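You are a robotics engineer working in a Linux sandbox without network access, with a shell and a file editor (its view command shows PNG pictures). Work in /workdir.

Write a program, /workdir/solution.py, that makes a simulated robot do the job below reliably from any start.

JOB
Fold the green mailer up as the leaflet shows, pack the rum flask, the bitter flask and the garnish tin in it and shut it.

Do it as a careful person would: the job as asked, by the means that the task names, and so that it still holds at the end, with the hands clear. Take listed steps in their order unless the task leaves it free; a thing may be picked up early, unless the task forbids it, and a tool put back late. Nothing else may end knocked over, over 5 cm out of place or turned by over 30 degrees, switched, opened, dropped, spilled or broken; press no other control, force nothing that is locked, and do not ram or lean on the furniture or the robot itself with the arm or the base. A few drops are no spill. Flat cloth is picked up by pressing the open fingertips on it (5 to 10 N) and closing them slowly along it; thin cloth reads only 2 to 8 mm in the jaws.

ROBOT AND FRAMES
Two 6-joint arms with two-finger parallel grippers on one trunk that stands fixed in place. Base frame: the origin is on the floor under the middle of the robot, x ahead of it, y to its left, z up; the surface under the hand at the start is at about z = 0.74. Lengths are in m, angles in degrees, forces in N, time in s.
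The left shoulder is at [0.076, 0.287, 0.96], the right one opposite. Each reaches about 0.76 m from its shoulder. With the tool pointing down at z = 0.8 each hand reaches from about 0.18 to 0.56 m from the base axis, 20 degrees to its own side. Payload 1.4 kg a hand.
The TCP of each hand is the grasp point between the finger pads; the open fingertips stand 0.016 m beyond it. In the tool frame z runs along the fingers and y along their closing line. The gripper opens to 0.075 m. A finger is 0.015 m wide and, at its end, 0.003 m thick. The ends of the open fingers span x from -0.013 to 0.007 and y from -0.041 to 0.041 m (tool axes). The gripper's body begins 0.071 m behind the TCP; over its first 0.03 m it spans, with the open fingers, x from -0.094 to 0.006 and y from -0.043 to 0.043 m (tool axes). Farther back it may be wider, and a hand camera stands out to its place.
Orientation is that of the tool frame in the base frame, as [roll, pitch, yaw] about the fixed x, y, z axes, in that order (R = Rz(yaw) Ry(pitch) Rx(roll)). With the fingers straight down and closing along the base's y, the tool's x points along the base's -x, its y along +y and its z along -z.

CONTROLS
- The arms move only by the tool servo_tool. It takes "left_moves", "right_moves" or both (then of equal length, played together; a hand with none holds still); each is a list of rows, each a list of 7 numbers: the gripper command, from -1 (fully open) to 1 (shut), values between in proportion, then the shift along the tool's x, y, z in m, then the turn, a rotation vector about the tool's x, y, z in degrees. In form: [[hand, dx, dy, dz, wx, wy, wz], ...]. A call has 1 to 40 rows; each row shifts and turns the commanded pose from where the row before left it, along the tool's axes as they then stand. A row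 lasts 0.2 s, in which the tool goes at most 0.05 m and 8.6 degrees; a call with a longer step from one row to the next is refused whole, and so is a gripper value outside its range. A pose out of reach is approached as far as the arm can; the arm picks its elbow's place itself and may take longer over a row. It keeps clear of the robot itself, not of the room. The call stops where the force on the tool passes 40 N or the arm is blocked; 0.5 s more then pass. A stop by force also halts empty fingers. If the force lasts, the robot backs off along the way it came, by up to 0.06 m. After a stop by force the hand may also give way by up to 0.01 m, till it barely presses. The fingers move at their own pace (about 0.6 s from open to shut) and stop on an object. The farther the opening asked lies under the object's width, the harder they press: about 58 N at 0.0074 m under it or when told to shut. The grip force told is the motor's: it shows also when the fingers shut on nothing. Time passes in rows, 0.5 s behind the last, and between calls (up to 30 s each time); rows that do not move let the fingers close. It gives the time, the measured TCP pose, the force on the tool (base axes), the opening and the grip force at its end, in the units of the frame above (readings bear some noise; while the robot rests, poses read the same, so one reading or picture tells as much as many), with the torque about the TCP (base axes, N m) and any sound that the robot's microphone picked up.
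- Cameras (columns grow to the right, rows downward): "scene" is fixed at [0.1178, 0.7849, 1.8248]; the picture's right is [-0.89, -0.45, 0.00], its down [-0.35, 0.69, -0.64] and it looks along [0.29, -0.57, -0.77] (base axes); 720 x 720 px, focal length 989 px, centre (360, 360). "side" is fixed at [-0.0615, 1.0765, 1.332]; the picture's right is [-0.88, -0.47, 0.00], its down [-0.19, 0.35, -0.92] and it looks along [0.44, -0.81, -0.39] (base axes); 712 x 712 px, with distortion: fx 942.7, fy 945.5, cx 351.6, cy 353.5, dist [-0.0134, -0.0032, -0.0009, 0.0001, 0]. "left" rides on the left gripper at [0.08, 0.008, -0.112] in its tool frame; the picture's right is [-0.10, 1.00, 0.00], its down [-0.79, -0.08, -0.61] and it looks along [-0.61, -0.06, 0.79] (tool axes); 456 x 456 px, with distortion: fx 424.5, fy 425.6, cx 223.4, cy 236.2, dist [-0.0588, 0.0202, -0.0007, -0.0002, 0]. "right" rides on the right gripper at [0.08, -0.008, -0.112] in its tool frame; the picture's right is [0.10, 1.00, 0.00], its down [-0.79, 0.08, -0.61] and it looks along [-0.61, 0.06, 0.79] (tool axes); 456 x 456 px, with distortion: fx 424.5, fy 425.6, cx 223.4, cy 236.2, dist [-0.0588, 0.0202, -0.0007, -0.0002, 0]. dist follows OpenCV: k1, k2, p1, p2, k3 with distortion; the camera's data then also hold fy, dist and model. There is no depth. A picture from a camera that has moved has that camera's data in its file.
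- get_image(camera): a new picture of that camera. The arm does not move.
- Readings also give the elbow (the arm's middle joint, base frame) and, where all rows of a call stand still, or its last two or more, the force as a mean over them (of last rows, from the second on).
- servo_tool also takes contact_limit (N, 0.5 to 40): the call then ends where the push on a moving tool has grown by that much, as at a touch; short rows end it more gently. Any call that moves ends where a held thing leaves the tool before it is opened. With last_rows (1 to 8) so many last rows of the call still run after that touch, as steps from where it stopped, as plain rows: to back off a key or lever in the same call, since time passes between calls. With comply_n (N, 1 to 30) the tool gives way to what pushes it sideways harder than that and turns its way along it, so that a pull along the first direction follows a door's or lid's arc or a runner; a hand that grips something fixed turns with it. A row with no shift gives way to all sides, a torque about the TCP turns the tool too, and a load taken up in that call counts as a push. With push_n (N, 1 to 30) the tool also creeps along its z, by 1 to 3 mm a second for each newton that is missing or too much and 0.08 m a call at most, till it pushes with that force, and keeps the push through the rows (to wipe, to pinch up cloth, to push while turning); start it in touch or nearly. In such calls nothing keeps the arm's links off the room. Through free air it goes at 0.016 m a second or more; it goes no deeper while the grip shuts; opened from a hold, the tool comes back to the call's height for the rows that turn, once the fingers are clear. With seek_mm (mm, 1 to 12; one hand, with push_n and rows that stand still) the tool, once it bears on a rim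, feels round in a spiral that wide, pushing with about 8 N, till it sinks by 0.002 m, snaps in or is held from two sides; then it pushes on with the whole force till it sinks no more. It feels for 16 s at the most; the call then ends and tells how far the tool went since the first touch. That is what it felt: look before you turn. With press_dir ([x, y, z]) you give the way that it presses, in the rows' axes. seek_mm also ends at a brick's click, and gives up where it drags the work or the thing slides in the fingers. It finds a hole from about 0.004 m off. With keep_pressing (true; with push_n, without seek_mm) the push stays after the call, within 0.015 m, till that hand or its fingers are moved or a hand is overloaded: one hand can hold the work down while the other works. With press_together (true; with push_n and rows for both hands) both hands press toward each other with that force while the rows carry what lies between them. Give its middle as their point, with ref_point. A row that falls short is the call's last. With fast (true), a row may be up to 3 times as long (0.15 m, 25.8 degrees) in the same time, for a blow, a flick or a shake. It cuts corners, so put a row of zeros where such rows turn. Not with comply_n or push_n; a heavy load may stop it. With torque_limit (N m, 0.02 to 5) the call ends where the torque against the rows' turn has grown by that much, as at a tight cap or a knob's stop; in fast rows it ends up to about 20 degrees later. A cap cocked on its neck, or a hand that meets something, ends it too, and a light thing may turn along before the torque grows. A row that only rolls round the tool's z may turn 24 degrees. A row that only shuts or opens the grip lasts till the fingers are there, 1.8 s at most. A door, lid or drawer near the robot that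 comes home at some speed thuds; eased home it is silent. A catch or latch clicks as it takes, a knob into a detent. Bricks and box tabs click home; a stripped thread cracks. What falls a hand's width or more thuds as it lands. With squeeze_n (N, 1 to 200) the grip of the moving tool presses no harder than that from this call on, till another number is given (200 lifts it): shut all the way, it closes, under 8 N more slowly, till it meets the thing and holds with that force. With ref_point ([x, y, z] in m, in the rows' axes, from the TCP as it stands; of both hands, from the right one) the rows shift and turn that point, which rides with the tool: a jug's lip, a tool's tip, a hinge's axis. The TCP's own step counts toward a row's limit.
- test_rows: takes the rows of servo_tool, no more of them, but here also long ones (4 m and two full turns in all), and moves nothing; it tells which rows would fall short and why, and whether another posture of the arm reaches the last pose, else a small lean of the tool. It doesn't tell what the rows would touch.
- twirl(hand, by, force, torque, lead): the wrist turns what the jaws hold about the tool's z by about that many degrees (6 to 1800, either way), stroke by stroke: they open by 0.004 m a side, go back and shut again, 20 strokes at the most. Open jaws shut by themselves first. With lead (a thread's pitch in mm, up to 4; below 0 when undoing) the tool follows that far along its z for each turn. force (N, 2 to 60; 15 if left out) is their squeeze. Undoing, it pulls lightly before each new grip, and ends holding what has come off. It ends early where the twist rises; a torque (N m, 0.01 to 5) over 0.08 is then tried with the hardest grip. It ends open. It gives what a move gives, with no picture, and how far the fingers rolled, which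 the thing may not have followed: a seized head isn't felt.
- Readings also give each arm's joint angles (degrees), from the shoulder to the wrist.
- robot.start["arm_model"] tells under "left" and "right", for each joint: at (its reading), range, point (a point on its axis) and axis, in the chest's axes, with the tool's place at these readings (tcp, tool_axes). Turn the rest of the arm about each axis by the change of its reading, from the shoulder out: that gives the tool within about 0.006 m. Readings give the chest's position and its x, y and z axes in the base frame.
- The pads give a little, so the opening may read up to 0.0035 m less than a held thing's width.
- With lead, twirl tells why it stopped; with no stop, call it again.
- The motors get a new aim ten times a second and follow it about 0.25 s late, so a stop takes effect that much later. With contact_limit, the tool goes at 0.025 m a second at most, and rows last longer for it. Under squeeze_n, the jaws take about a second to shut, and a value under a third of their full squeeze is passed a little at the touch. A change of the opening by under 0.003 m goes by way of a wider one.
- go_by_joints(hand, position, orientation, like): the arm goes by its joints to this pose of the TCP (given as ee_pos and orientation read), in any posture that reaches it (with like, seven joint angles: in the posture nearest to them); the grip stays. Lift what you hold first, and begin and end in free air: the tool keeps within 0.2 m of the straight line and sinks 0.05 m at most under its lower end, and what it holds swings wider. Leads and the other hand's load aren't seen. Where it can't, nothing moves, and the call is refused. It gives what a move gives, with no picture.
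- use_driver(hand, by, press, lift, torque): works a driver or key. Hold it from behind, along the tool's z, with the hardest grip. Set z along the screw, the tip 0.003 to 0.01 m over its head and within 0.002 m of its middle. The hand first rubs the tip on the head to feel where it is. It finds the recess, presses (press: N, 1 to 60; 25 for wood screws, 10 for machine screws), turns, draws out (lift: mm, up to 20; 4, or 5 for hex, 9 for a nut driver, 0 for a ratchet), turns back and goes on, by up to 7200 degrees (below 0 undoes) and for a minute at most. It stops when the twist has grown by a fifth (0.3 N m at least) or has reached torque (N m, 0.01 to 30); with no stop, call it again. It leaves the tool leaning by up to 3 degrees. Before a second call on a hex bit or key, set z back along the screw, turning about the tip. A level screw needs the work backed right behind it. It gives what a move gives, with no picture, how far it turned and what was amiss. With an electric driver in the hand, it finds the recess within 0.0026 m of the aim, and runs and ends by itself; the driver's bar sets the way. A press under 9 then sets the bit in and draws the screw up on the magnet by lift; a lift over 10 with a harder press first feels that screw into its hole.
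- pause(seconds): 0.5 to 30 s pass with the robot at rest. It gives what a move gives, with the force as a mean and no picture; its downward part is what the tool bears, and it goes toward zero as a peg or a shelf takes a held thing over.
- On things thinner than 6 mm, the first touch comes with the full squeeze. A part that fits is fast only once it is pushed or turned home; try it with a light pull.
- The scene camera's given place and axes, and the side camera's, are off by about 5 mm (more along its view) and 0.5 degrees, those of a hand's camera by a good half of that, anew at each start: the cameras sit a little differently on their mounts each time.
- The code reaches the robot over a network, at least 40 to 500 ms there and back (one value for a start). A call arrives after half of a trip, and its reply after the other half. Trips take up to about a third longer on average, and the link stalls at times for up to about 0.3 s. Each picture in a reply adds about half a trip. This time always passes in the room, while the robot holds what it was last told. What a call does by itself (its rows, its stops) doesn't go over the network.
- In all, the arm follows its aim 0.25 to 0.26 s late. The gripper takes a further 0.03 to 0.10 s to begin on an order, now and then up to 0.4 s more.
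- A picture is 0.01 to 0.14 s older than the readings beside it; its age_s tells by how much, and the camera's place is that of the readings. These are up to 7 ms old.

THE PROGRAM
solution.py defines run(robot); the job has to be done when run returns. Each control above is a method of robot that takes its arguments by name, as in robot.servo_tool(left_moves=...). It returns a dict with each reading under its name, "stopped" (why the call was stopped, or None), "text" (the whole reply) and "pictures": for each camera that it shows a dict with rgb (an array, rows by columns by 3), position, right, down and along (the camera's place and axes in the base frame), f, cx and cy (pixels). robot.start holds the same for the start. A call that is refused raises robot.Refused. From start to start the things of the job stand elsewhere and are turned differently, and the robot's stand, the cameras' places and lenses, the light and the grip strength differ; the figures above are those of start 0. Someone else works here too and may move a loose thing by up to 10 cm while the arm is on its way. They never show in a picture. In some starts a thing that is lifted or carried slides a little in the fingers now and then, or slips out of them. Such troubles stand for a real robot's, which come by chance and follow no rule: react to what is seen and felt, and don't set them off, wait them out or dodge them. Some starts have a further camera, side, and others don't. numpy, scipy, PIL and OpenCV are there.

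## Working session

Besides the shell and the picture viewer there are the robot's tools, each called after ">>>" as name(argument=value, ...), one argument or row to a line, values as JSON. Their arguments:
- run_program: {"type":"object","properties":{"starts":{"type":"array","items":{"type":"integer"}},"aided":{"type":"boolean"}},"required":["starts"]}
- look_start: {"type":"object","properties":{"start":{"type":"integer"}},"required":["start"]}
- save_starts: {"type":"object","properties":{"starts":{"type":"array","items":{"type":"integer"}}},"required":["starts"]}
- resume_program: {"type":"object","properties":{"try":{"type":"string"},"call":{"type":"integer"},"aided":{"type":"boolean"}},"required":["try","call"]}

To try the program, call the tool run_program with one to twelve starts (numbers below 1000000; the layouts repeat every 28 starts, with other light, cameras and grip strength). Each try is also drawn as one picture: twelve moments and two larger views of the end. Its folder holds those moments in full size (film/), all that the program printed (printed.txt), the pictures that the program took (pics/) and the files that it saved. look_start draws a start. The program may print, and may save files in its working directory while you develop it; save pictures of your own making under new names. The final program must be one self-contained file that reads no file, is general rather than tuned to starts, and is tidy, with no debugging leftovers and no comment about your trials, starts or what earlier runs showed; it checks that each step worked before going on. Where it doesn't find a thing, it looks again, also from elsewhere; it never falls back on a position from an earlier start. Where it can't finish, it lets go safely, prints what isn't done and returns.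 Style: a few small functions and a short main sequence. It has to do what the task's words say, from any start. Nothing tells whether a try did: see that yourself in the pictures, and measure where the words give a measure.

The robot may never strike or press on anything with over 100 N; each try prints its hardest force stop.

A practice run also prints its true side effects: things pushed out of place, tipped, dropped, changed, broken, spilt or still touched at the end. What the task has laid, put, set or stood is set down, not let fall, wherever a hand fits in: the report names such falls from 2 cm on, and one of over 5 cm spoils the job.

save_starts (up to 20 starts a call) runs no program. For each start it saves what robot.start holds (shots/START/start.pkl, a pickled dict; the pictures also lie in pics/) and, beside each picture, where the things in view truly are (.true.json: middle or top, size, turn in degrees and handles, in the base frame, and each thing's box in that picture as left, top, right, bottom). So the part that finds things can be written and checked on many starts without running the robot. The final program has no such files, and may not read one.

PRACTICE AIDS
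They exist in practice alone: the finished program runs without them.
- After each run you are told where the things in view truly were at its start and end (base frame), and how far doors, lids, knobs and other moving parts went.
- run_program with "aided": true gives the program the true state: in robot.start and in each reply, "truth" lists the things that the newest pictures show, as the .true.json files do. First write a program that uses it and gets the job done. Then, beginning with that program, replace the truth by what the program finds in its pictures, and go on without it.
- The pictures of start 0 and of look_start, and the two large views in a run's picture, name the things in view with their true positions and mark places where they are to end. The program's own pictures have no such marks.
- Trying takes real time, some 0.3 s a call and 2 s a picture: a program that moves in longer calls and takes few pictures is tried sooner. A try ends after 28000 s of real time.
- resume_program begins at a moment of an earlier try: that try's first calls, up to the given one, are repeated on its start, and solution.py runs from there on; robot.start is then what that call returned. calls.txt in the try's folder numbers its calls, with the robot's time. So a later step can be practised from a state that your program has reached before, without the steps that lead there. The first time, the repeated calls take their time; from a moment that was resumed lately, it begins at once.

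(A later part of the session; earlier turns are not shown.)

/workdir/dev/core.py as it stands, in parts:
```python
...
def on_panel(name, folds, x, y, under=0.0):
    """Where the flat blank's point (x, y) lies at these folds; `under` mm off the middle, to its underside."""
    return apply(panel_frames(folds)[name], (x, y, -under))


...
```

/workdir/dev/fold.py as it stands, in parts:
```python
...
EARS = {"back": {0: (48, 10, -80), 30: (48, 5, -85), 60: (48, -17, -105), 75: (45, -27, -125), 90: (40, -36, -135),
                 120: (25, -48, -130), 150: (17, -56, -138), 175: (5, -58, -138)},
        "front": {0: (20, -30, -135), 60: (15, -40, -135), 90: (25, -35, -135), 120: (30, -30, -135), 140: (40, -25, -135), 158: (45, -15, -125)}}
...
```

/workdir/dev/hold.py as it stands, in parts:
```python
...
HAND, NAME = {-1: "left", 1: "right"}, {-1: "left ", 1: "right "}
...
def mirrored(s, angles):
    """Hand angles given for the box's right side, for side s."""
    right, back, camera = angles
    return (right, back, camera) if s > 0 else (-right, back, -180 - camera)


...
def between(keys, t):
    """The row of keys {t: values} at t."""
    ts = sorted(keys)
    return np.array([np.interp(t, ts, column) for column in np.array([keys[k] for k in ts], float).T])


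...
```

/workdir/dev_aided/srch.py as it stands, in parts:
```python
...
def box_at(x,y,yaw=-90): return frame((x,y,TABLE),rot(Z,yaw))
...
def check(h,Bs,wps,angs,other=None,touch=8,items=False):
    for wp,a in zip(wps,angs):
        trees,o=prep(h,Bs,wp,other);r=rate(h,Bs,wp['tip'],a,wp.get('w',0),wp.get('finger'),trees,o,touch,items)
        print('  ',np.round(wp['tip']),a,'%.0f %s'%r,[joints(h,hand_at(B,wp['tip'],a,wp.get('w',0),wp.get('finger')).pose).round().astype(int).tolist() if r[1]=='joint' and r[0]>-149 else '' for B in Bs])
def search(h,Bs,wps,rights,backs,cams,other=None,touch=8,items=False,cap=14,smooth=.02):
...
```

```bash
cd /workdir; cat dev/srch.py dev/exp.py dev/rp.py dev/shape.py
```

```text
from chk import *
from core import *
import itertools
def box_at(x,y,yaw=-90): return frame((x,y,TABLE),rot(Z,yaw))
def _pts(poly,s=2.5):
    poly=np.array(poly,float);lo,hi=poly.min(0),poly.max(0)
    g=np.stack(np.meshgrid(np.arange(lo[0],hi[0],s),np.arange(lo[1],hi[1],s)),-1).reshape(-1,2);g=np.c_[g,0*g[:,0]]
    e=np.vstack([a+(b-a)*np.linspace(0,1,int(np.linalg.norm(b-a)/1.5)+2)[:,None] for a,b in zip(poly,np.roll(poly,-1,0))])
    return np.vstack([g[pdist(g,poly)<-1.39],np.c_[e,0*e[:,0]]])
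PP={n:_pts(p[3]) for n,p in PANELS.items()}
def tree(folds,names):
    F=panel_frames(folds);return cKDTree(np.vstack([apply(F[n],PP[n]) for n in names]),balanced_tree=False,compact_nodes=False)
def rate(h,Bs,tip,ang,w,finger,trees,others,touch,items=False):
    """least slack (mm / deg) of one pose, with its name"""
    out=[]
    for B in Bs:
        T=hand_at(B,tip,ang,w,finger).pose;m=margin(h,T);out.append((m,'joint'))
        if m<0: return (m-60,'joint')
        L=links(h,joints(h,T));out.append((trunk(np.vstack([apply(T,BODY[h]),L[:330]])),'trunk'))
    T=hand_at(np.eye(4),tip,ang,w,finger).pose;f=fingers(w/1000);d=16-f[:,2]*1000
    f=apply(T,f)*1000;b=apply(T,BODY[h])*1000;L=apply(np.linalg.inv(B),L)*1000;allp=np.vstack([b,L])
    out.append((allp[:,2].min()-5,'table'));out.append(((f[:,2]+12-d*.25)[d>8].min(),'ftable'))
    if items: 
        k=allp[:,0]>items
        if k.any(): out.append((allp[k,2].min()-32,'items'))
    if min(out)[0]<0: return (min(out)[0]-30,min(out)[1])
    out.append((trees[0].query(allp,distance_upper_bound=30)[0].min()-4,'body'))
    if trees[1] is not None: out.append((trees[1].query(f,distance_upper_bound=30)[0].min()*1.5,'finger'))
    for Fi,poly,sg in trees[2]:
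        p=apply(Fi,f);k=(pdist(p*[1,1,0],poly)<-1.39)&(d>touch)
        if k.any(): out.append(((-sg*p[k,2]-1.4)[:].min()*2+8,'touch'))
    if others is not None: out.append((others.query(np.vstack([allp,f]),distance_upper_bound=50)[0].min()-12,'hand'))
    return min(out)
def prep(h,Bs,wp,other):
    names=list(PANELS);t=wp.get('on',[]);fo=wp['folds']
    trees=[tree(fo,names),tree(fo,[n for n in names if n not in t and n not in wp.get('skip',[])]),[(np.linalg.inv(panel_frames(fo)[n]),PANELS[n][3],wp.get('sign',1)) for n in t]]
    o=wp.get('other',other)
    if o is not None:
        B=Bs[-1];o=cKDTree(apply(np.linalg.inv(B),np.vstack(list(cloud(OTHER[h],hand_at(B,*o).pose,o[2] if len(o)>2 else 0).values())))*1000)
    return trees,o
def check(h,Bs,wps,angs,other=None,touch=8,items=False):
    for wp,a in zip(wps,angs):
        trees,o=prep(h,Bs,wp,other);r=rate(h,Bs,wp['tip'],a,wp.get('w',0),wp.get('finger'),trees,o,touch,items)
        print('  ',np.round(wp['tip']),a,'%.0f %s'%r,[joints(h,hand_at(B,wp['tip'],a,wp.get('w',0),wp.get('finger')).pose).round().astype(int).tolist() if r[1]=='joint' and r[0]>-149 else '' for B in Bs])
def search(h,Bs,wps,rights,backs,cams,other=None,touch=8,items=False,cap=14,smooth=.02):
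    G=np.array(list(itertools.product(rights,backs,cams)),float);Rq=Rotation.from_matrix([attitude(*g) for g in G]).as_quat()
    D=np.degrees(2*np.arccos(np.clip(abs(Rq@Rq.T),0,1)));C=smooth*D+(D/30)**2*smooth*30;cost=None;back=[]
    for wp in wps:
        trees,o=prep(h,Bs,wp,other)
        s=np.array([rate(h,Bs,wp['tip'],g,wp.get('w',0),wp.get('finger'),trees,o,touch,items)[0] for g in G])
        c=(np.maximum(cap-s,0)/5)**2
        if cost is None: cost=c
        else: M=cost[:,None]+C;back.append(M.argmin(0));cost=M.min(0)+c
    k=[cost.argmin()]
    for b in back[::-1]: k.append(b[k[-1]])
    angs=[tuple(int(v) for v in G[i]) for i in k[::-1]];check(h,Bs,wps,angs,other,touch,items);return angs
from aid import *
from chk import BODY,trunk
def slack(h,spots):
    m=min(margin(h,s.pose) for s in spots)
    if m<0: return m
    return min(m,min((apply(s.pose,BODY[h])[:,2].min()-.74)*1000-4 for s in spots),min(trunk(apply(s.pose,BODY[h])) for s in spots))
def choose(A,h='left',top=35):
    r=[]
    for c,x,l in product((180,0),(-75,-35,0,35,75),(-20,-10,0,10,20,30)):
        k=l*np.cos(np.radians(c));m=slack(h,[hand_at(A.B,(x,-50,z),(k,a,c),w,Y) for z,a,w in((0,-3,75),(0,top,60),(40,0,75),(45,0,0))])
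        r.append((min(m,10)-abs(l)/10-abs(abs(x)-35)/30,m,c,x,k))
    log(max(r));return max(r)[2:]
def ratchet(A,h,c,x,k,S,F,top,n=4,turn=5):
    for i in range(n):
        P=lambda z,a,w,push=(0,0,0): hand_at(A.B,(x,-50,z),(k,a,c),w,Y,push)
        if i==0: A.travel(h,P(60,0,75));A.look()
        A.go(h,P(10,-2,75));A.go(h,P(0,-2,75),step=5,settle=1)
        A.go(h,P(2.8,-3,75,(0,0,-20)),step=8,settle=1)
        A.go(h,P(2.8,-3,70,F)._replace(width=45),settle=5,squeeze_n=S)
        w=A.width(h)
        A.go(h,*[P(2.8,a,w,F)._replace(width=45) for a in(top/3,top*2/3,top)],turn=turn)
        A.go(h,P(2.8,top-3,w,(0,0,-12))._replace(width=75),settle=2)
        A.go(h,P(15,10,75),settle=1);A.folds['front']+=7;A.look('front')
        if A.folds['front']>15: break
def zipper(A,h,c,x,k,lean,push=8):
    th=A.folds['front'];u=np.array([0,np.sin(np.radians(lean)),-np.cos(np.radians(lean))])
    edge=lambda a:on_panel('front',{'front':a},x,-119.4,1.4)
    d=min(20,(edge(th)[2]-3.5)/-u[2])
    width=lambda a:(d*np.cos(np.radians(a+lean))+2.8)/np.sin(np.radians(a+lean))
    P=lambda a,w,f=0,off=(0,0,0):hand_at(A.B,edge(a)+d*u+off,(k,-lean,c),w,-Y,(0,0,-f))
    w0=min(75,width(th)+14)
    A.go(h,P(th,w0,0,(0,-8,15)),P(th,w0,0,(0,-6,0)),step=10,settle=1)
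    A.go(h,P(th,width(th)+3),step=4,settle=1,squeeze_n=200)
    for a in np.array_split(np.linspace(th,90-lean,13),3): A.go(h,*[P(b,width(b),push) for b in a],step=3)
    A.go(h,P(90-lean,0),settle=3)
    R=lambda a:hand_at(A.B,on_panel('front',{'front':a},x,-119.4+d),(k,a-90,c))
    A.go(h,R(90),step=8,settle=1);A.folds['front']=88;A.look('front')
"""Replay helpers: the views of a logged run."""
import sys,json,time;sys.path[:0]=['/workdir','/workdir/dev']
from aid import *
from PIL import Image
def pic(f):
    p=json.load(open(f[:-4]+'.json'));p['rgb']=np.array(Image.open(f).convert('RGB'));return p
class Shot:
    def __init__(s,p): s.p=p
    def get_image(s,camera): return {'pictures':{camera:s.p}}
def bench(st,robot=None):
    A=Bench.__new__(Bench);A.__dict__.update(st);A.robot=robot;return A
def shots(run,start):
    d='/workdir/runs/%03d_start%d/'%(run,start);S=states(d+'state.pkl');fs=[f for f in sorted(glob.glob(d+'pics/*.png')) if int(os.path.basename(f).split('_')[0])>0]
    I=[i for i,s in enumerate(S) if s['next']=='get_image'];fs=fs[-len(I):]
    return S,[(S[i],f,S[min(i+1,len(S)-1)].get('truth')) for i,f in zip(I,fs)]
def view(st,f,noise=(.2,1),**over):
    return bench(st|over,Shot(pic(f))).view(f.split('_')[-1][:-4],noise)
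import numpy as np
from kin import *
def box(x,y,z,s=.008):
    g=[np.linspace(a,b,max(2,int(abs(b-a)/s)+2)) for a,b in (x,y,z)]
    P=np.stack(np.meshgrid(*g,indexing='ij'),-1).reshape(-1,3)
    lo,hi=P.min(0),P.max(0); return P[((P==lo)|(P==hi)).any(1)]
def cyl(a,b,r,s=.012):
    a,b=np.array(a,float),np.array(b,float);z=unit(b-a);R=axes(z,X if abs(z[0])<.9 else Y)
    t=np.linspace(0,2*np.pi,max(6,int(6.3*r/s)),endpoint=False);c=np.c_[np.cos(t),np.sin(t),0*t]@R.T
    return np.vstack([a+(b-a)*u+c*r for u in np.linspace(0,1,max(2,int(np.linalg.norm(b-a)/s)+1))]+[a+c*r/2,b+c*r/2])
D=[0,11,23,34,45,55,62];WID=[10,24,35,45,60,79,95];TH=np.interp(D,[0,20,40,62],[2,5,11,20])
def fingers(w):
    P=[]
    for d in np.arange(0,62.1,3.1):
        wd,th=np.interp(d,D,WID),np.interp(d,D,TH)
        for x in np.linspace(7-wd,7,max(3,int(wd/6))):
            for s in(-1,1): P+=[(x,s*w*500,16-d),(x,s*(w*500+th),16-d)]
    return np.array(P)/1000
def body(h):
    s=SIDE[h]
    return np.vstack([box((-.088,.006),(-.043,.043),(-.046,-.071)),cyl((-.044,0,-.071),(-.044,0,-.195),.03),cyl((-.014,0,-.125),(.08,.008*s,-.125),.006),box((.066,.098),(.008*s-.014,.008*s+.014),(-.104,-.135))])
BODY={h:body(h) for h in SIDE}
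def links(h,q):
    F=chain(h,q)
    return np.vstack([apply(F[3],cyl((0,0,-.074),(.085,0,-.074),.03)),apply(F[3],cyl((0,-.035,0),(0,.035,0),.032)),apply(F[3],cyl((.06,0,-.074),(.03,0,0),.025)),apply(F[2],cyl((0,0,.06),(.245,0,.06),.03,.02)),apply(F[2],cyl((0,-.04,0),(0,.04,0),.045,.02)),apply(F[1],cyl((0,0,0),(0,0,.264),.035,.02))])
```

```bash
cd /workdir; awk '/== stage 6/,/== stage 9/' runs/063_start0/log.txt | cut -c1-200 | sed -n '10,34p'; echo; awk '/== stage 6/,/== stage 9/' runs/063_start19/log.txt | cut -c1-200 | sed -n '10,34p'; echo; awk '/== stage 8/,/== stage 14/' runs/063_start26/log.txt | cut -c1-220 | grep -v "pinch\|let_go\|bring"
```

```text
#232 pinch:101 l[-49 -61 34]e[-4 -3 -4]F[0 -1 1]w3.3 box[-3 -2 3|-3 0 0] 
#233 pinch:102 l[-49 -60 34]e[-4 -2 -4]F[0 -2 2]w1.9 fr=86 box[-3 -3 3|-3 0 0] 
#234 pinch:106 l[-50 -61 29]e[-5 -4 -5]F[-1 3 1]w1.9 box[-3 -3 1|-1 0 0] 
  look pinch:107 v3 n562 sh0.74 err[-1.5 1.5 -0.5] !bk:94>89(1)/89
#238 fold_ear:121 r[157 86 90]e[1 0 2]F[-2 6 -1]w0.0 
#239 fold_ear:122 r[128 88 17]e[2 2 0]F[-2 4 -1]w0.0 fr=89 box[-2 -4 1|-1 0 1] 
#240 fold_ear:123 r[68 67 28]e[15 17 13]F[11 3 7]w0.0 bk=9 rfrE=74 rbkE=100 box[-24 -2 0|0 0 2] 
#241 fold_ear:125 r[113 18 13]e[0 1 0]F[1 -2 2]w0.0 bk=23 rfrE=28 rbkE=60 box[-19 -6 0|0 0 1] 
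#242 fold_ear:126 r[137 19 82]e[-2 2 0]F[-4 4 -3]w0.0 lbkE=-2 box[-18 -5 0|0 0 1] 
#243 fold_ear:127 r[521 -105 185]e[1 1 0]F[-2 -2 -3]w74.7 lid=-1 box[-18 -4 1|0 -1 1] 
  look fold_ear:128 v3 n579 sh0.89 err[0.5 2.7 -0.3] bk:94>19(2)/23 lid:3>5(2)/-1 !lbkE:-31>-32(1)/-1 FIX !rfrE:0>-2(1)/28 FIX rbkE:90>92(10)/60 FIX
== stage 7 fold the right front ear in call 247 t 523
#248 bring:156 l[-49 -62 27]e[-4 -1 0]F[-1 -3 4]w1.9 bk=26 box[-3 -4 0|0 0 0] 
#249 let_go:115 l[-49 -82 11]e[0 -1 0]F[1 1 1]w60.9 fr=51 bk=28 box[-4 4 0|0 0 0] 
#250 let_go:116 l[-48 -84 76]e[0 -3 0]F[1 0 -2]w60.9 box[-4 4 0|0 0 0] 
  look let_go:118 v3 n615 sh0.90 err[0.2 0.0 -0.2] fr:48>53(1)/51 !bk:19>23(1)/28 FIX
#254 steady:168 l[-286 -218 185]e[2 -3 0]F[-1 0 -1]w74.7 
#255 pinch:92 l[-46 -84 80]e[-1 0 0]F[-1 1 0]w45.2 
  look pinch:93 v3 n637 sh0.91 err[-0.7 0.5 -0.2] fr:53>52(1)/51
#259 pinch:96 l[-46 -84 53]e[-1 0 -2]F[1 0 2]w45.2 
#260 pinch:97 l[-46 -86 23]e[-1 -2 -2]F[0 0 1]w45.2 
#261 pinch:98 l[-45 -83 24]e[0 1 0]F[-1 3 -3]w28.9 fr=54 stopped in row 4 (left hand): the held thing left the tool; the commanded pose is now the measured one
#262 pinch:98 l[-45 -83 25]e[0 1 0]F[0 0 3]w24.2 
#263 pinch:100 l[-45 -76 26]e[0 6 -1]F[-1 2 1]w20.3 fr=61 stopped in row 4 (left hand): the held thing left the tool; the commanded pose is now the measured one
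#264 pinch:100 l[-48 -80 25]e[-3 2 -2]F[-1 1 4]w20.3 

#249 pinch:102 l[-49 -59 34]e[-4 -1 -4]F[1 1 2]w2.1 fr=84 box[-3 -2 6|-6 0 0] 
#250 pinch:106 l[-50 -60 30]e[-5 -3 -4]F[0 2 0]w2.0 box[-3 -1 3|-3 0 0] 
  look pinch:107 v3 n514 sh0.84 err[-0.4 -0.1 -0.3] !bk:96>88(1)/89 FIX
#254 fold_ear:121 r[153 91 83]e[1 0 -2]F[4 -10 0]w0.2 box[0 -2 3|-4 0 0] 
#255 fold_ear:122 r[126 90 10]e[4 -1 -5]F[-5 8 -4]w0.2 rbkE=-41 box[-2 -2 4|-3 0 1] 
#256 fold_ear:123 r[53 51 15]e[0 0 0]F[4 -3 1]w0.2 fr=86 bk=83 lid=8 louter=2 rbkE=-30 rwing=7 box[-9 1 6|-2 -2 2] 
#257 fold_ear:125 r[113 19 17]e[0 1 1]F[3 -3 1]w0.2 box[-7 0 5|-2 -2 1] 
#258 fold_ear:126 r[138 17 84]e[0 -1 -2]F[0 0 -3]w0.2 box[-7 0 5|-2 -2 1] 
#259 fold_ear:127 r[536 -115 184]e[0 -1 -1]F[0 2 1]w74.6 lbkE=-25 box[-7 0 5|-2 -2 1] 
  look fold_ear:128 v3 n556 sh0.81 err[-0.5 0.9 -0.1] bk:89>84(1)/83 lid:12>2(2)/8 !lbkE:-30>-30(1)/-25 rbkE:90>-33(2)/?
#263 bring:156 l[-48 -58 30]e[-3 4 0]F[-1 0 1]w2.0 box[-2 2 5|-3 -1 0] 
#264 let_go:115 l[-47 -82 14]e[0 0 1]F[1 0 1]w58.8 fr=50 bk=84 box[-2 6 0|0 0 1] 
#265 let_go:116 l[-47 -83 77]e[1 -1 -1]F[0 1 -3]w58.8 box[-2 6 0|0 0 1] 
  look let_go:118 v3 n656 sh0.88 err[-0.7 -1.1 -0.4] fr:48>50(0)/50 !lid:2>4(1)/9 FIX !lbkE:-30>-30(1)/-26
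#269 steady:168 l[-293 -278 184]e[2 0 0]F[1 1 -2]w74.7 
#270 pinch:92 l[-45 -85 77]e[0 0 -1]F[-1 1 -1]w46.6 
  look pinch:93 v3 n669 sh0.91 err[-0.9 -0.9 -0.4] fr:50>50(0)/50 !lbkE:-30>-30(1)/-26
#274 pinch:96 l[-44 -85 53]e[1 0 0]F[-1 -1 3]w46.6 
#275 pinch:97 l[-45 -85 24]e[0 0 1]F[0 1 2]w46.6 
#276 pinch:98 l[-45 -85 23]e[0 0 0]F[1 0 1]w27.6 
#277 pinch:100 l[-46 -78 25]e[-1 5 -2]F[1 -1 3]w18.0 fr=64 
#278 pinch:101 l[-48 -58 35]e[-3 1 -4]F[0 1 0]w3.2 fr=83 box[-3 3 4|-4 0 1] stopped in row 9 (left hand): the held thing left the tool; the commanded pose is now the measured one
#279 pinch:101 l[-48 -58 34]e[-3 0 -4]F[0 2 0]w3.2 box[-3 3 3|-3 0 1] 
#280 pinch:102 l[-48 -59 34]e[-3 0 -4]F[-2 2 0]w3.2 box[-3 3 3|-3 0 1] 
#281 pinch:106 l[-49 -60 30]e[-4 -2 -5]F[-1 3 -1]w3.6 box[-3 3 1|-1 0 2] 

== stage 8 straighten the back wall call 310 t 687
#311 reach_behind_lid:84<stand_back:136 r[202 106 134]e[0 0 0]F[3 -9 1]w0.1 box[1 -3 2|-1 0 0] 
#312 reach_behind_lid:85<stand_back:136 r[100 102 119]e[0 -1 0]F[5 -9 2]w0.1 box[1 -3 1|-2 0 0] 
#313 stand_back:137 r[101 67 125]e[1 -1 -2]F[-4 6 -1]w0.1 bk=88 box[1 -3 1|-2 0 0] 
#314 stand_back:139 r[100 92 120]e[0 -1 -2]F[5 -9 1]w0.1 
#315 stand_back:140 r[185 93 119]e[0 0 -3]F[0 -4 0]w0.1 
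#316 stand_back:141 r[511 -105 184]e[-1 -1 -1]F[-1 2 0]w74.8 box[1 -3 1|-1 0 0] 
  look stand_back:142 v3 n558 sh0.90 err[-1.6 1.1 -0.2] bk:87>86(1)/88 lid:0>1(1)/0
== stage 9 roll the right wall call 320 t 709
#321 roll_side:155 r[251 -10 69]e[1 0 -1]F[0 0 2]w0.0 box[1 -2 1|-2 0 0] 
#322 roll_side:156 r[243 -11 12]e[0 -1 0]F[2 -3 4]w0.0 box[1 -2 1|-2 0 0] 
#323 roll_side:157 l[-48 -55 50]e[-4 -1 -1]F[0 -1 0]w2.2 fr=81 louter=2 box[3 0 20|-7 -5 0] 
#324 roll_side:158 r[209 -11 9]e[1 -1 -1]F[2 -2 2]w0.0 box[3 0 20|-8 -5 0] 
#325 roll_side:159 l[-45 -56 32]e[-5 -2 -3]F[-1 0 3]w2.2 fr=86 router=9 rtop=5 rinner=4 box[3 0 2|-2 0 0] 
#326 roll_side:161 r[86 -11 105]e[7 -1 -3]F[8 -2 0]w0.0 louter=1 rfrE=92 router=90 rtop=14 rinner=11 box[1 -1 2|-2 0 0] 
#327 roll_side:164 r[93 -1 90]e[-4 0 2]F[1 -1 0]w62.1 rtop=36 box[0 -1 2|-2 0 1] 
#328 roll_side:164 r[72 1 55]e[-1 0 2]F[3 -2 2]w69.1 rtop=83 box[0 -1 2|-2 0 1] 
#329 roll_side:164 r[72 1 22]e[-5 5 6]F[3 -1 3]w55.4 rfrE=90 rtop=98 rinner=34 
#330 roll_side:164 r[84 -3 13]e[-6 5 5]F[3 -1 2]w30.0 rbkE=92 rinner=61 box[0 -2 2|-2 0 0] 
#331 latch:177 r[94 -5 16]e[-1 2 0]F[3 0 0]w8.2 bk=87 rbkE=90 rtop=72 rinner=108 box[1 -5 2|-2 0 0] 
#332 latch:178 r[94 -5 16]e[-1 2 0]F[4 -2 -1]w8.9 box[1 -5 2|-2 0 0] 
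#333 latch:179 r[95 -5 14]e[0 2 4]F[-3 1 5]w8.9 box[1 -4 2|-1 0 0] 
#334 latch:180 r[95 -4 15]e[0 3 5]F[0 0 1]w30.0 rtop=76 rinner=103 box[1 -4 2|-1 0 0] 
#335 latch:177 r[95 -6 14]e[0 1 -2]F[-4 3 -1]w8.2 box[1 -4 1|-1 0 0] 
#336 latch:178 r[95 -6 14]e[0 1 -2]F[-4 2 -1]w8.9 box[1 -5 1|-1 0 0] 
#337 latch:179 r[96 -6 13]e[1 1 3]F[2 -1 3]w8.9 box[1 -5 1|-1 0 0] 
#338 latch:180 r[95 -6 10]e[0 1 0]F[-1 0 1]w30.2 box[1 -5 1|-1 0 0] 
#339 latch:177 r[96 -7 12]e[1 0 -4]F[-5 4 -1]w8.5 rtop=78 box[2 -5 2|-2 0 0] 
#340 latch:178 r[98 -8 14]e[3 -1 -2]F[5 -2 -3]w9.2 box[4 -5 3|-1 -1 0] 
#341 latch:179 r[95 -7 10]e[0 0 0]F[-5 3 0]w9.2 box[1 -4 1|-1 0 0] 
#342 latch:180 r[95 -6 11]e[0 1 1]F[-1 1 0]w30.0 rinner=101 box[1 -4 1|-1 0 0] 
#343 latch:183 r[95 -50 81]e[0 0 -3]F[-7 3 0]w30.0 box[1 -4 1|-1 0 0] 
#344 latch:185 r[90 -6 85]e[-1 0 0]F[3 -2 1]w0.0 box[1 -4 1|-1 0 0] 
#345 latch:186 r[91 -7 72]e[0 -1 3]F[4 -3 3]w0.0 rtop=82 rinner=97 box[1 -4 1|-1 0 0] HEARD: CLICK, CLICK 
#346 latch:187 r[92 -11 63]e[1 -5 -2]F[2 -3 23]w0.0 fr=88 rtop=94 rinner=86 
#347 latch:188 r[90 -6 88]e[-1 0 -2]F[-8 5 0]w0.0 box[1 -3 1|0 0 0] 
#348 latch:189 r[159 -18 99]e[-1 -2 -1]F[-8 6 0]w0.0 box[1 -3 1|0 1 0] 
#349 roll_side:166 r[513 -106 185]e[0 -2 0]F[0 3 1]w74.8 box[2 -4 1|-1 1 0] 
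  look roll_side:167 v3 n443 sh0.89 err[-3.2 3.2 0.4] bk:86>86(1)/87 lid:1>0(1)/0 router:90>88(1)/?
== stage 10 fold the left back ear in call 353 t 774
#360 steady:168 l[-327 -159 185]e[0 -1 1]F[0 0 0]w75.0 box[2 -3 -1|0 0 0] 
#374 fold_ear:121 l[-152 91 81]e[-1 -2 -2]F[2 -6 1]w0.4 box[-1 -3 -1|0 0 0] 
#375 fold_ear:122 l[-123 90 11]e[-1 -2 -2]F[-2 6 -2]w0.4 lbkE=-30 box[-1 -3 0|0 0 0] 
#376 fold_ear:123 l[-54 48 13]e[-1 -4 -3]F[-1 -4 3]w0.4 lbkE=172 
#377 fold_ear:125 l[-114 17 17]e[-1 -2 -1]F[2 -2 2]w0.4 lbkE=95 
#378 fold_ear:126 l[-139 17 86]e[-1 -2 -3]F[0 0 -2]w0.4 
#379 fold_ear:127 l[-327 -159 185]e[2 0 1]F[2 -2 -2]w75.0 
  look fold_ear:128 v3 n511 sh0.82 err[0.8 1.8 0.1] bk:86>88(1)/87 lid:0>-1(1)/0 lbkE:90>98(3)/95
== stage 11 fold the left front ear in call 383 t 830
#384 fold_ear:121 l[-167 -74 85]e[-1 -2 0]F[-3 2 0]w0.1 
#385 fold_ear:122 l[-136 -74 15]e[1 -2 0]F[-1 1 -2]w0.1 
#386 fold_ear:123 l[-58 -38 14]e[-5 14 -1]F[-4 6 2]w0.1 lfrE=159 
#387 fold_ear:125 l[-113 -20 17]e[1 -2 0]F[0 2 -2]w0.1 lfrE=89 
#388 fold_ear:126 l[-138 -20 86]e[0 -2 -1]F[-1 1 -2]w0.1 
#389 fold_ear:127 l[-327 -160 186]e[1 0 2]F[2 -1 -1]w74.8 
  look fold_ear:128 v3 n475 sh0.92 err[0.4 1.4 -0.1] bk:88>86(1)/87 lid:-1>1(1)/0 lfrE:90>90(12)/89
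== stage 12 straighten the back wall call 393 t 860
#394 reach_behind_lid:84<stand_back:136 l[-178 93 161]e[0 0 0]F[-1 1 0]w0.1 
#395 reach_behind_lid:85<stand_back:136 l[-101 88 121]e[-1 -2 -2]F[0 -3 -1]w0.1 
#396 stand_back:137 l[-100 67 126]e[0 2 -1]F[-1 6 -1]w0.1 lid=3 
#397 stand_back:139 l[-101 88 122]e[-1 -1 0]F[1 -5 -1]w0.1 lid=1 
#398 stand_back:140 l[-185 90 123]e[0 0 0]F[2 -2 0]w0.1 
#399 stand_back:141 l[-326 -158 186]e[1 0 2]F[-2 1 1]w75.1 
  look stand_back:142 v3 n472 sh0.90 err[0.4 1.6 0.0] bk:87>88(1)/88 lid:1>2(1)/1
== stage 13 roll the left wall call 403 t 888
#404 roll_side:155 l[-251 -12 71]e[-1 -2 1]F[4 -5 0]w0.0 
#405 roll_side:156 l[-243 -12 14]e[0 -2 2]F[4 -4 3]w0.0 
#406 roll_side:157 r[54 -56 37]e[2 -1 0]F[-2 2 1]w2.1 box[-1 0 11|0 7 0] 
#407 roll_side:158 l[-208 -12 10]e[0 -2 0]F[-3 2 -1]w0.0 box[-1 0 11|0 7 0] 
#408 roll_side:159 r[51 -56 30]e[3 -1 -2]F[2 -1 12]w2.1 louter=10 ltop=6 linner=6 
#409 roll_side:161 l[-84 -10 106]e[-4 0 -1]F[-3 2 1]w0.0 louter=90 ltop=13 linner=11 
#410 roll_side:164 l[-96 -1 90]e[1 0 1]F[0 -2 2]w62.5 ltop=30 linner=13 
#411 roll_side:164 l[-73 2 54]e[0 1 2]F[-1 0 3]w72.6 ltop=78 linner=11 
#412 roll_side:164 l[-74 0 21]e[4 4 5]F[-1 2 1]w54.3 ltop=99 linner=33 
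#413 roll_side:164 l[-86 -2 12]e[3 6 3]F[0 0 1]w30.2 lbkE=92 linner=60 
#414 latch:177 l[-97 -5 16]e[-2 2 0]F[-1 4 -7]w8.6 lbkE=90 ltop=71 linner=109 box[-4 0 0|0 1 1] 
#415 latch:178 l[-97 -6 16]e[-2 1 0]F[-2 2 -6]w9.1 box[-4 0 0|0 1 1] 
#416 latch:179 l[-97 -6 13]e[-2 1 3]F[-2 -3 9]w9.2 ltop=74 linner=106 box[-5 0 0|0 0 1] 
#417 latch:180 l[-98 -6 13]e[-3 1 3]F[-1 0 1]w30.2 ltop=76 linner=103 box[-5 0 0|0 0 1] 
#418 latch:177 l[-97 -6 15]e[-2 1 -1]F[-2 2 -1]w8.5 box[-5 0 0|0 0 1] 
#419 latch:178 l[-98 -7 15]e[-3 0 -1]F[-1 3 0]w9.0 box[-5 0 0|0 0 1] 
#420 latch:179 l[-98 -7 12]e[-3 0 2]F[-2 -2 9]w9.0 box[-5 0 0|0 0 1] 
#421 latch:180 l[-99 -6 13]e[-4 1 3]F[0 0 -1]w29.9 box[-5 0 0|0 0 1] 
#422 latch:177 l[-98 -7 15]e[-3 0 -1]F[-3 3 -4]w8.5 ltop=78 box[-5 0 0|0 0 1] 
#423 latch:178 l[-98 -8 15]e[-3 -1 -1]F[-2 0 -3]w8.9 box[-5 0 1|1 1 1] 
#424 latch:179 l[-98 -7 13]e[-3 0 3]F[-3 -1 7]w8.9 fr=88 box[-5 0 0|0 0 1] 
#425 latch:180 l[-98 -6 13]e[-3 1 3]F[-1 0 -1]w30.0 linner=101 box[-5 0 0|0 0 1] 
#426 latch:183 l[-94 -50 84]e[1 0 0]F[0 3 -1]w30.0 box[-5 0 0|0 0 1] 
#427 latch:185 l[-89 -6 85]e[1 0 0]F[0 -2 0]w0.1 box[-5 0 0|0 0 1] 
#428 latch:186 l[-89 -7 70]e[1 -1 1]F[-1 0 2]w0.1 box[-5 0 0|0 0 1] 
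#429 latch:187 l[-86 -26 53]e[5 -20 -12]F[0 -2 0]w0.1 rtop=93 box[-5 0 0|0 0 1] 
#430 latch:188 l[-89 -7 90]e[1 -1 0]F[1 0 -4]w0.1 box[-5 0 0|0 0 1] 
#431 latch:189 l[-160 -17 101]e[1 -1 1]F[0 3 -2]w0.1 box[-5 0 0|0 0 1] 
#432 roll_side:166 l[-325 -157 186]e[1 0 1]F[1 -1 0]w74.9 box[-5 0 -1|0 0 1] 
  look roll_side:167 v3 n371 sh0.83 err[1.9 2.9 -0.6] bk:88>89(1)/88 lid:2>-0(2)/1 louter:90>91(2)/? !linner:90>90(2)/101 FIX
#436 roll_side:155 l[-250 -12 71]e[0 -2 1]F[4 -4 1]w0.0 box[-2 -3 -1|0 0 1] 
#437 roll_side:156 l[-242 -11 13]e[1 -1 1]F[5 -4 2]w0.0 box[-2 -3 0|0 0 0] 
#438 roll_side:157 r[55 -58 38]e[-1 0 0]F[-3 1 0]w2.1 box[-1 -2 11|0 6 1] 
#439 roll_side:158 l[-207 -12 9]e[1 -2 -1]F[-3 2 -1]w0.0 box[-1 -2 11|0 7 0] 
#440 roll_side:159 r[53 -57 30]e[1 1 -2]F[0 -1 11]w2.1 
#441 roll_side:161 l[-78 -10 108]e[2 0 0]F[0 2 0]w0.0 
#442 roll_side:164 l[-95 -1 88]e[2 -1 0]F[1 -2 0]w62.2 
#443 roll_side:164 l[-72 1 53]e[1 1 0]F[-2 0 1]w70.2 
#444 roll_side:164 l[-77 -4 17]e[1 0 1]F[-1 -1 1]w55.5 
#445 roll_side:164 l[-88 -8 8]e[2 0 0]F[-1 0 -1]w30.5 
#446 latch:177 l[-96 -10 14]e[-1 -3 -2]F[-2 1 -8]w8.3 ltop=80 box[-4 1 2|0 1 0] 
#447 latch:178 l[-96 -10 14]e[-1 -3 -2]F[-2 1 -8]w9.2 box[-4 1 2|0 1 0] 
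#448 latch:179 l[-96 -10 10]e[-1 -3 0]F[-2 0 2]w9.2 box[-3 1 0|0 0 0] HEARD: CLICK, CLICK 
#449 latch:180 l[-95 -9 9]e[0 -2 -1]F[0 -2 1]w30.4 box[-3 1 0|0 0 0] 
#450 latch:183 l[-93 -49 84]e[2 0 0]F[0 3 -1]w30.4 box[-3 1 0|1 0 0] 
#451 latch:189 l[-164 -59 95]e[1 0 1]F[1 -2 -1]w30.4 box[-3 1 0|0 0 0] 
#452 roll_side:166 l[-322 -158 185]e[2 0 1]F[1 -2 -1]w74.2 box[-3 1 -1|0 0 0] 
  look roll_side:167 v3 n387 sh0.81 err[1.8 3.3 -0.7] bk:89>90(1)/88 lid:-0>-1(2)/1 louter:90>91(2)/? !linner:90>90(2)/99 FIX
== stage 14 pack the goods call 456 t 990
```

```bash
cd /workdir; cat dev/chk.py | head -50; cat > dev/des3.py <<'E'
import sys;sys.path[:0]=['/workdir/dev','/workdir']
from srch import *
from fold import *
def Bs(s): return [box_at(.41,.24),box_at(.41,.30)] if s>0 else [box_at(.41,.16)]
def other(s): 
    return (on_panel('front',{'front':88},-45*s,33-119.4),(-30*s,-2,-90*s-90),0)
def wps(s,As,ys,x=137):
    n=NAME[s]+'back ear';o=[]
    for a,y in zip(As,ys):
        f={'front':88,'back':88,'left back ear':-30,n:a}
        if s<0: f|={'right back ear':90,'right front ear':90,'right outer':90,'right top':90,'right inner':90}
        o.append(dict(folds=f,tip=on_panel(n,f,s*x,y,4),on=[n]))
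    return o
if __name__=='__main__':
  As=(0,20,40,60,75,90,105,120,135,150,165,178)
  for s in(1,-1):
    check(HAND[s],Bs(s),wps(s,As,[70.5]*12),[tuple(np.round(mirrored(s,between(EARS['back'],a)))) for a in As],other(s))
E
python3 dev/des3.py
```

```text
import cv2
from model import *
from shape import *
from scipy.spatial import cKDTree
def cloud(h,T,w):
    q=joints(h,T); f=fingers(w/1000)
    parts={'tip':apply(T,f[f[:,2]>.004]),'fing':apply(T,f[f[:,2]<=.004]),'body':apply(T,BODY[h][BODY[h][:,0]<.02]),'cam':apply(T,BODY[h][BODY[h][:,0]>=.02])}
    if q is not None: parts['arm']=links(h,q)
    return parts
def pdist(P,poly):
    a=np.array(poly,float);b=np.roll(a,-1,0);d=b-a;p=P[:,None,:2]-a
    t=np.clip((p*d).sum(2)/(d*d).sum(1),0,1);e=np.linalg.norm(p-t[...,None]*d,axis=2).min(1)
    cr=((a[:,1]>P[:,1:2])!=(b[:,1]>P[:,1:2]))&(P[:,:1]<a[:,0]+(P[:,1:2]-a[:,1])*d[:,0]/(d[:,1]+1e-9))
    e[cr.sum(1)%2==1]=0
    return np.hypot(e,P[:,2])-1.4
def clear(h,T,w,B,folds,other=None,lim=8,skip=()):
    out=[];F=panel_frames(folds);C=cloud(h,T,w)
    for part,P in C.items():
        P=apply(np.linalg.inv(B),P)*1000
        if part!='tip':
            if P[:,2].min()<lim: out.append((P[:,2].min(),part,'table'))
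        for n,(_,_,_,poly) in PANELS.items():
            if n in skip or (part=='tip' and n=='base'): continue
            d=pdist(apply(np.linalg.inv(F[n]),P),poly).min()
            if d<lim: out.append((d,part,n))
    if other:
        O=cloud(*other);tree=cKDTree(np.vstack(list(O.values())))
        for part,P in C.items():
            d=tree.query(P)[0].min()*1000
            if d<lim+15: out.append((d,part,'HAND'))
    return ' '.join('%s/%s:%.0f'%(a,b.replace('left ','l').replace('right ','r').replace(' ',''),d) for d,a,b in sorted(out))
def draw(hands,B,folds,views=((0,0),(90,0),(0,89)),size=420,k=.85,c=(0,0,90)):
    ims=[]
    for az,el in views:
        im=np.full((size,size,3),255,np.uint8);R=rot(X,el)@rot(Z,-az)
        pr=lambda P:(((np.asarray(P)-c)@R.T)[:,[0,2]]*[k,-k]+size/2).astype(np.int32)
        for (h,T,w),col in zip(hands,((200,80,0),(0,0,200),(0,150,200),(150,0,150))):
            for P in cloud(h,T,w).values():
                u=pr(apply(np.linalg.inv(B),P)*1000);u=u[((u>=0)&(u<size)).all(1)];im[u[:,1],u[:,0]]=col
        for n,F in panel_frames(folds).items(): cv2.polylines(im,[pr(apply(F,np.c_[PANELS[n][3],np.zeros(len(PANELS[n][3]))]))],True,(0,130,0),1)
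        ims.append(im)
    return np.hstack(ims)

def trunk(P):
    return 1000*min(np.maximum(P[:,0]-.163,P[:,2]-.853).min(),np.maximum(np.hypot(P[:,0]-.06,abs(P[:,1])-.3)-.07,P[:,2]-.97).min())
   [137.  61.  15.] (np.float64(48.0), np.float64(10.0), np.float64(-80.0)) -67 joint [[30, 79, 40, 39, 45, 33], [35, 92, 6, 55, 47, 40]]
   [136.  46.  16.] (np.float64(48.0), np.float64(7.0), np.float64(-83.0)) 6 joint [[31, 71, 56, 27, 47, 37], [36, 83, 32, 35, 50, 43]]
   [130.  33.  16.] (np.float64(48.0), np.float64(-2.0), np.float64(-92.0)) 11 touch ['', '']
   [119.  23.  17.] (np.float64(48.0), np.float64(-17.0), np.float64(-105.0)) 11 body ['', '']
   [110.  17.  17.] (np.float64(45.0), np.float64(-27.0), np.float64(-125.0)) 15 touch ['', '']
   [99. 15. 17.] (np.float64(40.0), np.float64(-36.0), np.float64(-135.0)) 16 body ['', '']
   [88. 15. 17.] (np.float64(32.0), np.float64(-42.0), np.float64(-132.0)) 1 body ['', '']
   [77. 19. 17.] (np.float64(25.0), np.float64(-48.0), np.float64(-130.0)) 3 body ['', '']
   [68. 24. 17.] (np.float64(21.0), np.float64(-52.0), np.float64(-134.0)) 2 body ['', '']
   [61. 33. 16.] (np.float64(17.0), np.float64(-56.0), np.float64(-138.0)) 4 body ['', '']
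   [55. 42. 16.] (np.float64(10.0), np.float64(-57.0), np.float64(-138.0)) 9 body ['', '']
   [53. 52. 16.] (np.float64(5.0), np.float64(-58.0), np.float64(-138.0)) 4 finger ['', '']
   [-137.   61.   15.] (np.float64(-48.0), np.float64(10.0), np.float64(-100.0)) 1 joint [[-15, 81, 37, 87, 47, -30]]
   [-136.   46.   16.] (np.float64(-48.0), np.float64(7.0), np.float64(-97.0)) 8 touch ['']
   [-130.   33.   16.] (np.float64(-48.0), np.float64(-2.0), np.float64(-88.0)) 11 touch ['']
   [-119.   23.   17.] (np.float64(-48.0), np.float64(-17.0), np.float64(-75.0)) 11 body ['']
   [-110.   17.   17.] (np.float64(-45.0), np.float64(-27.0), np.float64(-55.0)) 15 touch ['']
   [-99.  15.  17.] (np.float64(-40.0), np.float64(-36.0), np.float64(-45.0)) 16 body ['']
   [-88.  15.  17.] (np.float64(-32.0), np.float64(-42.0), np.float64(-48.0)) 1 body ['']
   [-77.  19.  17.] (np.float64(-25.0), np.float64(-48.0), np.float64(-50.0)) 3 body ['']
   [-68.  24.  17.] (np.float64(-21.0), np.float64(-52.0), np.float64(-46.0)) 2 body ['']
   [-61.  33.  16.] (np.float64(-17.0), np.float64(-56.0), np.float64(-42.0)) 4 body ['']
   [-55.  42.  16.] (np.float64(-10.0), np.float64(-57.0), np.float64(-42.0)) 9 body ['']
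   [-53.  52.  16.] (np.float64(-5.0), np.float64(-58.0), np.float64(-42.0)) 4 finger ['']
```

```bash
cd /workdir; cat > /tmp/d.py <<'E'
import sys;sys.path[:0]=['/workdir/dev','/workdir']
from des3 import *
import srch
As=(0,30,60,90,105,120,135,150,165)
y=float(sys.argv[1])
print('y',y)
a=search('right',Bs(1),wps(1,As,[y]*9),range(0,51,10),range(-60,11,7),range(-170,-69,12),other(1),cap=16)
check('left',Bs(-1),wps(-1,As,[y]*9),[mirrored(-1,g) for g in a],other(-1))
E
(time python3 /tmp/d.py 80 > /tmp/o1) 2>&1 | grep real & python3 /tmp/d.py 88 > /tmp/o2; wait; cat /tmp/o1 /tmp/o2
```

```text
real	0m1.491s
y 80.0
y 88.0Traceback (most recent call last):
  File "/tmp/d.py", line 7, in <module>
    a=search('right',Bs(1),wps(1,As,[y]*9),range(0,51,10),range(-60,11,7),range(-170,-69,12),other(1),cap=16)
TypeError: search() got an unexpected keyword argument 'cap'
```

```bash
cd /workdir; sed -i 's/a=search(/a=srch.search(/' /tmp/d.py
(time python3 /tmp/d.py 80 > /tmp/o1) 2>&1 | grep real & python3 /tmp/d.py 88 > /tmp/o2; wait; cat /tmp/o1 /tmp/o2
```

```text
real	1m13.785s
y 80.0
   [137.  61.  25.] (50, 3, -86) 3 touch ['', '']
   [133.  40.  25.] (50, 3, -98) 10 touch ['', '']
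   [119.  23.  26.] (50, -18, -122) 14 touch ['', '']
   [99. 15. 26.] (40, -46, -134) 14 body ['', '']
   [88. 16. 26.] (20, -46, -110) 15 body ['', '']
   [77. 19. 26.] (20, -46, -110) 13 body ['', '']
   [68. 25. 26.] (20, -53, -110) 13 body ['', '']
   [61. 33. 26.] (10, -53, -110) 13 touch ['', '']
   [55. 43. 25.] (10, -60, -134) 10 body ['', '']
   [-137.   61.   25.] (-50, 3, -94) 3 touch ['']
   [-133.   40.   25.] (-50, 3, -82) 10 touch ['']
   [-119.   23.   26.] (-50, -18, -58) 14 touch ['']
   [-99.  15.  26.] (-40, -46, -46) 14 body ['']
   [-88.  16.  26.] (-20, -46, -70) 15 body ['']
   [-77.  19.  26.] (-20, -46, -70) 13 body ['']
   [-68.  25.  26.] (-20, -53, -70) 13 body ['']
   [-61.  33.  26.] (-10, -53, -70) 13 touch ['']
   [-55.  43.  25.] (-10, -60, -46) 10 body ['']
y 88.0
   [137.  62.  33.] (50, 3, -86) 3 touch ['', '']
   [133.  40.  33.] (50, 3, -98) 10 touch ['', '']
   [119.  23.  34.] (50, -25, -122) 13 touch ['', '']
   [99. 16. 34.] (40, -53, -122) 15 body ['', '']
   [88. 16. 34.] (30, -53, -110) 17 body ['', '']
   [77. 19. 34.] (30, -53, -110) 15 body ['', '']
   [68. 25. 34.] (20, -53, -110) 14 body ['', '']
   [61. 33. 34.] (10, -53, -110) 13 touch ['', '']
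   [55. 43. 33.] (10, -60, -122) 10 table ['', '']
   [-137.   62.   33.] (-50, 3, -94) 3 touch ['']
   [-133.   40.   33.] (-50, 3, -82) 10 touch ['']
   [-119.   23.   34.] (-50, -25, -58) 13 touch ['']
   [-99.  16.  34.] (-40, -53, -58) 15 body ['']
   [-88.  16.  34.] (-30, -53, -70) 17 body ['']
   [-77.  19.  34.] (-30, -53, -70) 15 body ['']
   [-68.  25.  34.] (-20, -53, -70) 14 body ['']
   [-61.  33.  34.] (-10, -53, -70) 13 touch ['']
   [-55.  43.  33.] (-10, -60, -58) 10 table ['']
```

```bash
cd /workdir; cat > /tmp/d.py <<'E'
import sys;sys.path[:0]=['/workdir/dev','/workdir']
from des3 import *
import srch
def wf(s,As,y,x=137):
    n=NAME[s]+'front ear';o=[]
    for a in As:
        f={'front':88,'back':84,'left back ear':-30,NAME[s]+'back ear':92,n:a}
        if s<0: f|={'right back ear':90,'right front ear':90,'right outer':90,'right top':90,'right inner':90}
        o.append(dict(folds=f,tip=on_panel(n,f,s*x,-y,4),on=[n]))
    return o
As=(0,30,60,90,105,120,135,150,165)
if sys.argv[1]=='a':
    for s in(1,-1): check(HAND[s],Bs(s),wf(s,As,70.5),[tuple(np.round(mirrored(s,between(EARS['front'],a))).tolist()) for a in As],other(s))
    K={0:(50,5,-83),30:(50,3,-95),60:(48,-20,-118),90:(36,-44,-125),105:(24,-47,-112),135:(17,-53,-110),150:(10,-54,-112),165:(10,-60,-130)}
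    A2=(0,15,30,45,60,75,90,97,105,120,135,150,158,165)
    for s in(1,-1): check(HAND[s],Bs(s),wps(s,A2,[81]*15),[tuple(np.round(mirrored(s,between(K,a))).tolist()) for a in A2],other(s))
else:
    a=srch.search('right',Bs(1),wf(1,As,81),range(10,56,9),range(-45,6,10),range(-170,-79,15),other(1),cap=16)
    check('left',Bs(-1),wf(-1,As,81),[mirrored(-1,g) for g in a],other(-1))
E
python3 /tmp/d.py a > /tmp/o1 & python3 /tmp/d.py b > /tmp/o2; wait; cat /tmp/o1 /tmp/o2
```

```text
   [137. -61.  15.] (20.0, -30.0, -135.0) 3 touch ['', '']
   [133. -39.  16.] (18.0, -35.0, -135.0) 16 touch ['', '']
   [119. -23.  17.] (15.0, -40.0, -135.0) 15 touch ['', '']
   [ 99. -15.  17.] (25.0, -35.0, -135.0) 10 touch ['', '']
   [ 88. -15.  17.] (28.0, -32.0, -135.0) 8 touch ['', '']
   [ 77. -19.  17.] (30.0, -30.0, -135.0) 6 touch ['', '']
   [ 68. -24.  17.] (38.0, -26.0, -135.0) 7 touch ['', '']
   [ 61. -33.  16.] (43.0, -19.0, -129.0) 6 touch ['', '']
   [ 55. -42.  16.] (45.0, -15.0, -125.0) -1 body ['', '']
   [-137.  -61.   15.] (-20.0, -30.0, -45.0) 3 touch ['']
   [-133.  -39.   16.] (-18.0, -35.0, -45.0) 16 touch ['']
   [-119.  -23.   17.] (-15.0, -40.0, -45.0) 15 touch ['']
   [-99. -15.  17.] (-25.0, -35.0, -45.0) 10 touch ['']
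   [-88. -15.  17.] (-28.0, -32.0, -45.0) 8 touch ['']
   [-77. -19.  17.] (-30.0, -30.0, -45.0) 6 touch ['']
   [-68. -24.  17.] (-38.0, -26.0, -45.0) 7 touch ['']
   [-61. -33.  16.] (-43.0, -19.0, -51.0) 6 touch ['']
   [-55. -42.  16.] (-45.0, -15.0, -55.0) -1 body ['']
   [137.  61.  26.] (50.0, 5.0, -83.0) 3 touch ['', '']
   [137.  50.  26.] (50.0, 4.0, -89.0) 7 touch ['', '']
   [133.  40.  26.] (50.0, 3.0, -95.0) 10 touch ['', '']
   [128.  31.  27.] (49.0, -8.0, -106.0) 11 touch ['', '']
   [119.  23.  27.] (48.0, -20.0, -118.0) 13 touch ['', '']
   [110.  18.  27.] (42.0, -32.0, -122.0) 6 body ['', '']
   [99. 15. 27.] (36.0, -44.0, -125.0) 4 body ['', '']
   [94. 15. 27.] (30.0, -45.0, -119.0) 7 body ['', '']
   [88. 16. 27.] (24.0, -47.0, -112.0) 15 body ['', '']
   [77. 19. 27.] (20.0, -50.0, -111.0) 10 body ['', '']
   [68. 25. 27.] (17.0, -53.0, -110.0) 11 body ['', '']
   [61. 33. 27.] (10.0, -54.0, -112.0) 12 body ['', '']
   [58. 38. 27.] (10.0, -57.0, -122.0) 11 table ['', '']
   [55. 43. 26.] (10.0, -60.0, -130.0) 8 table ['', '']
   [-137.   61.   26.] (-50.0, 5.0, -97.0) 3 touch ['']
   [-137.   50.   26.] (-50.0, 4.0, -91.0) 7 touch ['']
   [-133.   40.   26.] (-50.0, 3.0, -85.0) 10 touch ['']
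   [-128.   31.   27.] (-49.0, -8.0, -74.0) 11 touch ['']
   [-119.   23.   27.] (-48.0, -20.0, -62.0) 13 touch ['']
   [-110.   18.   27.] (-42.0, -32.0, -58.0) 6 body ['']
   [-99.  15.  27.] (-36.0, -44.0, -55.0) 4 body ['']
   [-94.  15.  27.] (-30.0, -45.0, -61.0) 7 body ['']
   [-88.  16.  27.] (-24.0, -47.0, -68.0) 15 body ['']
   [-77.  19.  27.] (-20.0, -50.0, -69.0) 10 body ['']
   [-68.  25.  27.] (-17.0, -53.0, -70.0) 11 body ['']
   [-61.  33.  27.] (-10.0, -54.0, -68.0) 12 body ['']
   [-58.  38.  27.] (-10.0, -57.0, -58.0) 11 table ['']
   [-55.  43.  26.] (-10.0, -60.0, -50.0) 8 table ['']
   [137. -61.  26.] (28, -45, -140) 14 touch ['', '']
   [133. -40.  26.] (28, -45, -140) 20 touch ['', '']
   [119. -23.  27.] (37, -45, -140) 22 table ['', '']
   [ 99. -15.  27.] (46, -35, -125) 19 touch ['', '']
   [ 88. -16.  27.] (46, -35, -125) 15 touch ['', '']
   [ 77. -19.  27.] (55, -35, -125) 13 body ['', '']
   [ 68. -25.  27.] (55, -25, -110) 10 touch ['', '']
   [ 61. -33.  27.] (55, -15, -95) 7 touch ['', '']
   [ 55. -43.  26.] (46, -5, -95) 5 touch ['', '']
   [-137.  -61.   26.] (-28, -45, -40) 14 touch ['']
   [-133.  -40.   26.] (-28, -45, -40) 20 touch ['']
   [-119.  -23.   27.] (-37, -45, -40) 22 table ['']
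   [-99. -15.  27.] (-46, -35, -55) 19 touch ['']
   [-88. -16.  27.] (-46, -35, -55) 15 touch ['']
   [-77. -19.  27.] (-55, -35, -55) 13 body ['']
   [-68. -25.  27.] (-55, -25, -70) 10 touch ['']
   [-61. -33.  27.] (-55, -15, -85) 7 touch ['']
   [-55. -43.  26.] (-46, -5, -85) 5 touch ['']
```

```bash
cd /workdir; cat > /tmp/d.py <<'E'
import sys;sys.path[:0]=['/workdir/dev','/workdir']
from des3 import *
import srch
As=(45,60,70,80,90,100,110,120,135)
y=float(sys.argv[1])
a=srch.search('right',Bs(1)[:1],wps(1,As,[y]*9),range(15,51,7),range(-54,-5,6),range(-140,-89,8),other(1),cap=15,smooth=.06)
E
python3 /tmp/d.py 82 > /tmp/o1 & python3 /tmp/d.py 88 > /tmp/o2; wait; cat /tmp/o1 /tmp/o2
```

```text
   [128.  31.  28.] (50, -6, -108) 12 touch ['']
   [119.  23.  28.] (50, -18, -116) 13 touch ['']
   [113.  19.  28.] (50, -36, -124) 14 touch ['']
   [106.  17.  28.] (43, -48, -124) 14 body ['']
   [99. 15. 28.] (36, -54, -124) 15 touch ['']
   [92. 15. 28.] (36, -54, -124) 13 body ['']
   [84. 17. 28.] (36, -54, -124) 13 body ['']
   [77. 19. 28.] (36, -54, -124) 11 body ['']
   [68. 25. 28.] (29, -54, -124) 12 body ['']
   [128.  31.  34.] (50, -18, -108) 9 touch ['']
   [119.  23.  34.] (50, -30, -116) 12 touch ['']
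   [113.  20.  34.] (50, -42, -124) 14 touch ['']
   [106.  17.  34.] (43, -48, -124) 14 body ['']
   [99. 16. 34.] (36, -54, -124) 15 touch ['']
   [92. 16. 34.] (36, -54, -124) 17 body ['']
   [84. 17. 34.] (36, -54, -124) 15 body ['']
   [77. 19. 34.] (36, -54, -124) 11 body ['']
   [68. 25. 34.] (29, -54, -124) 12 body ['']
```

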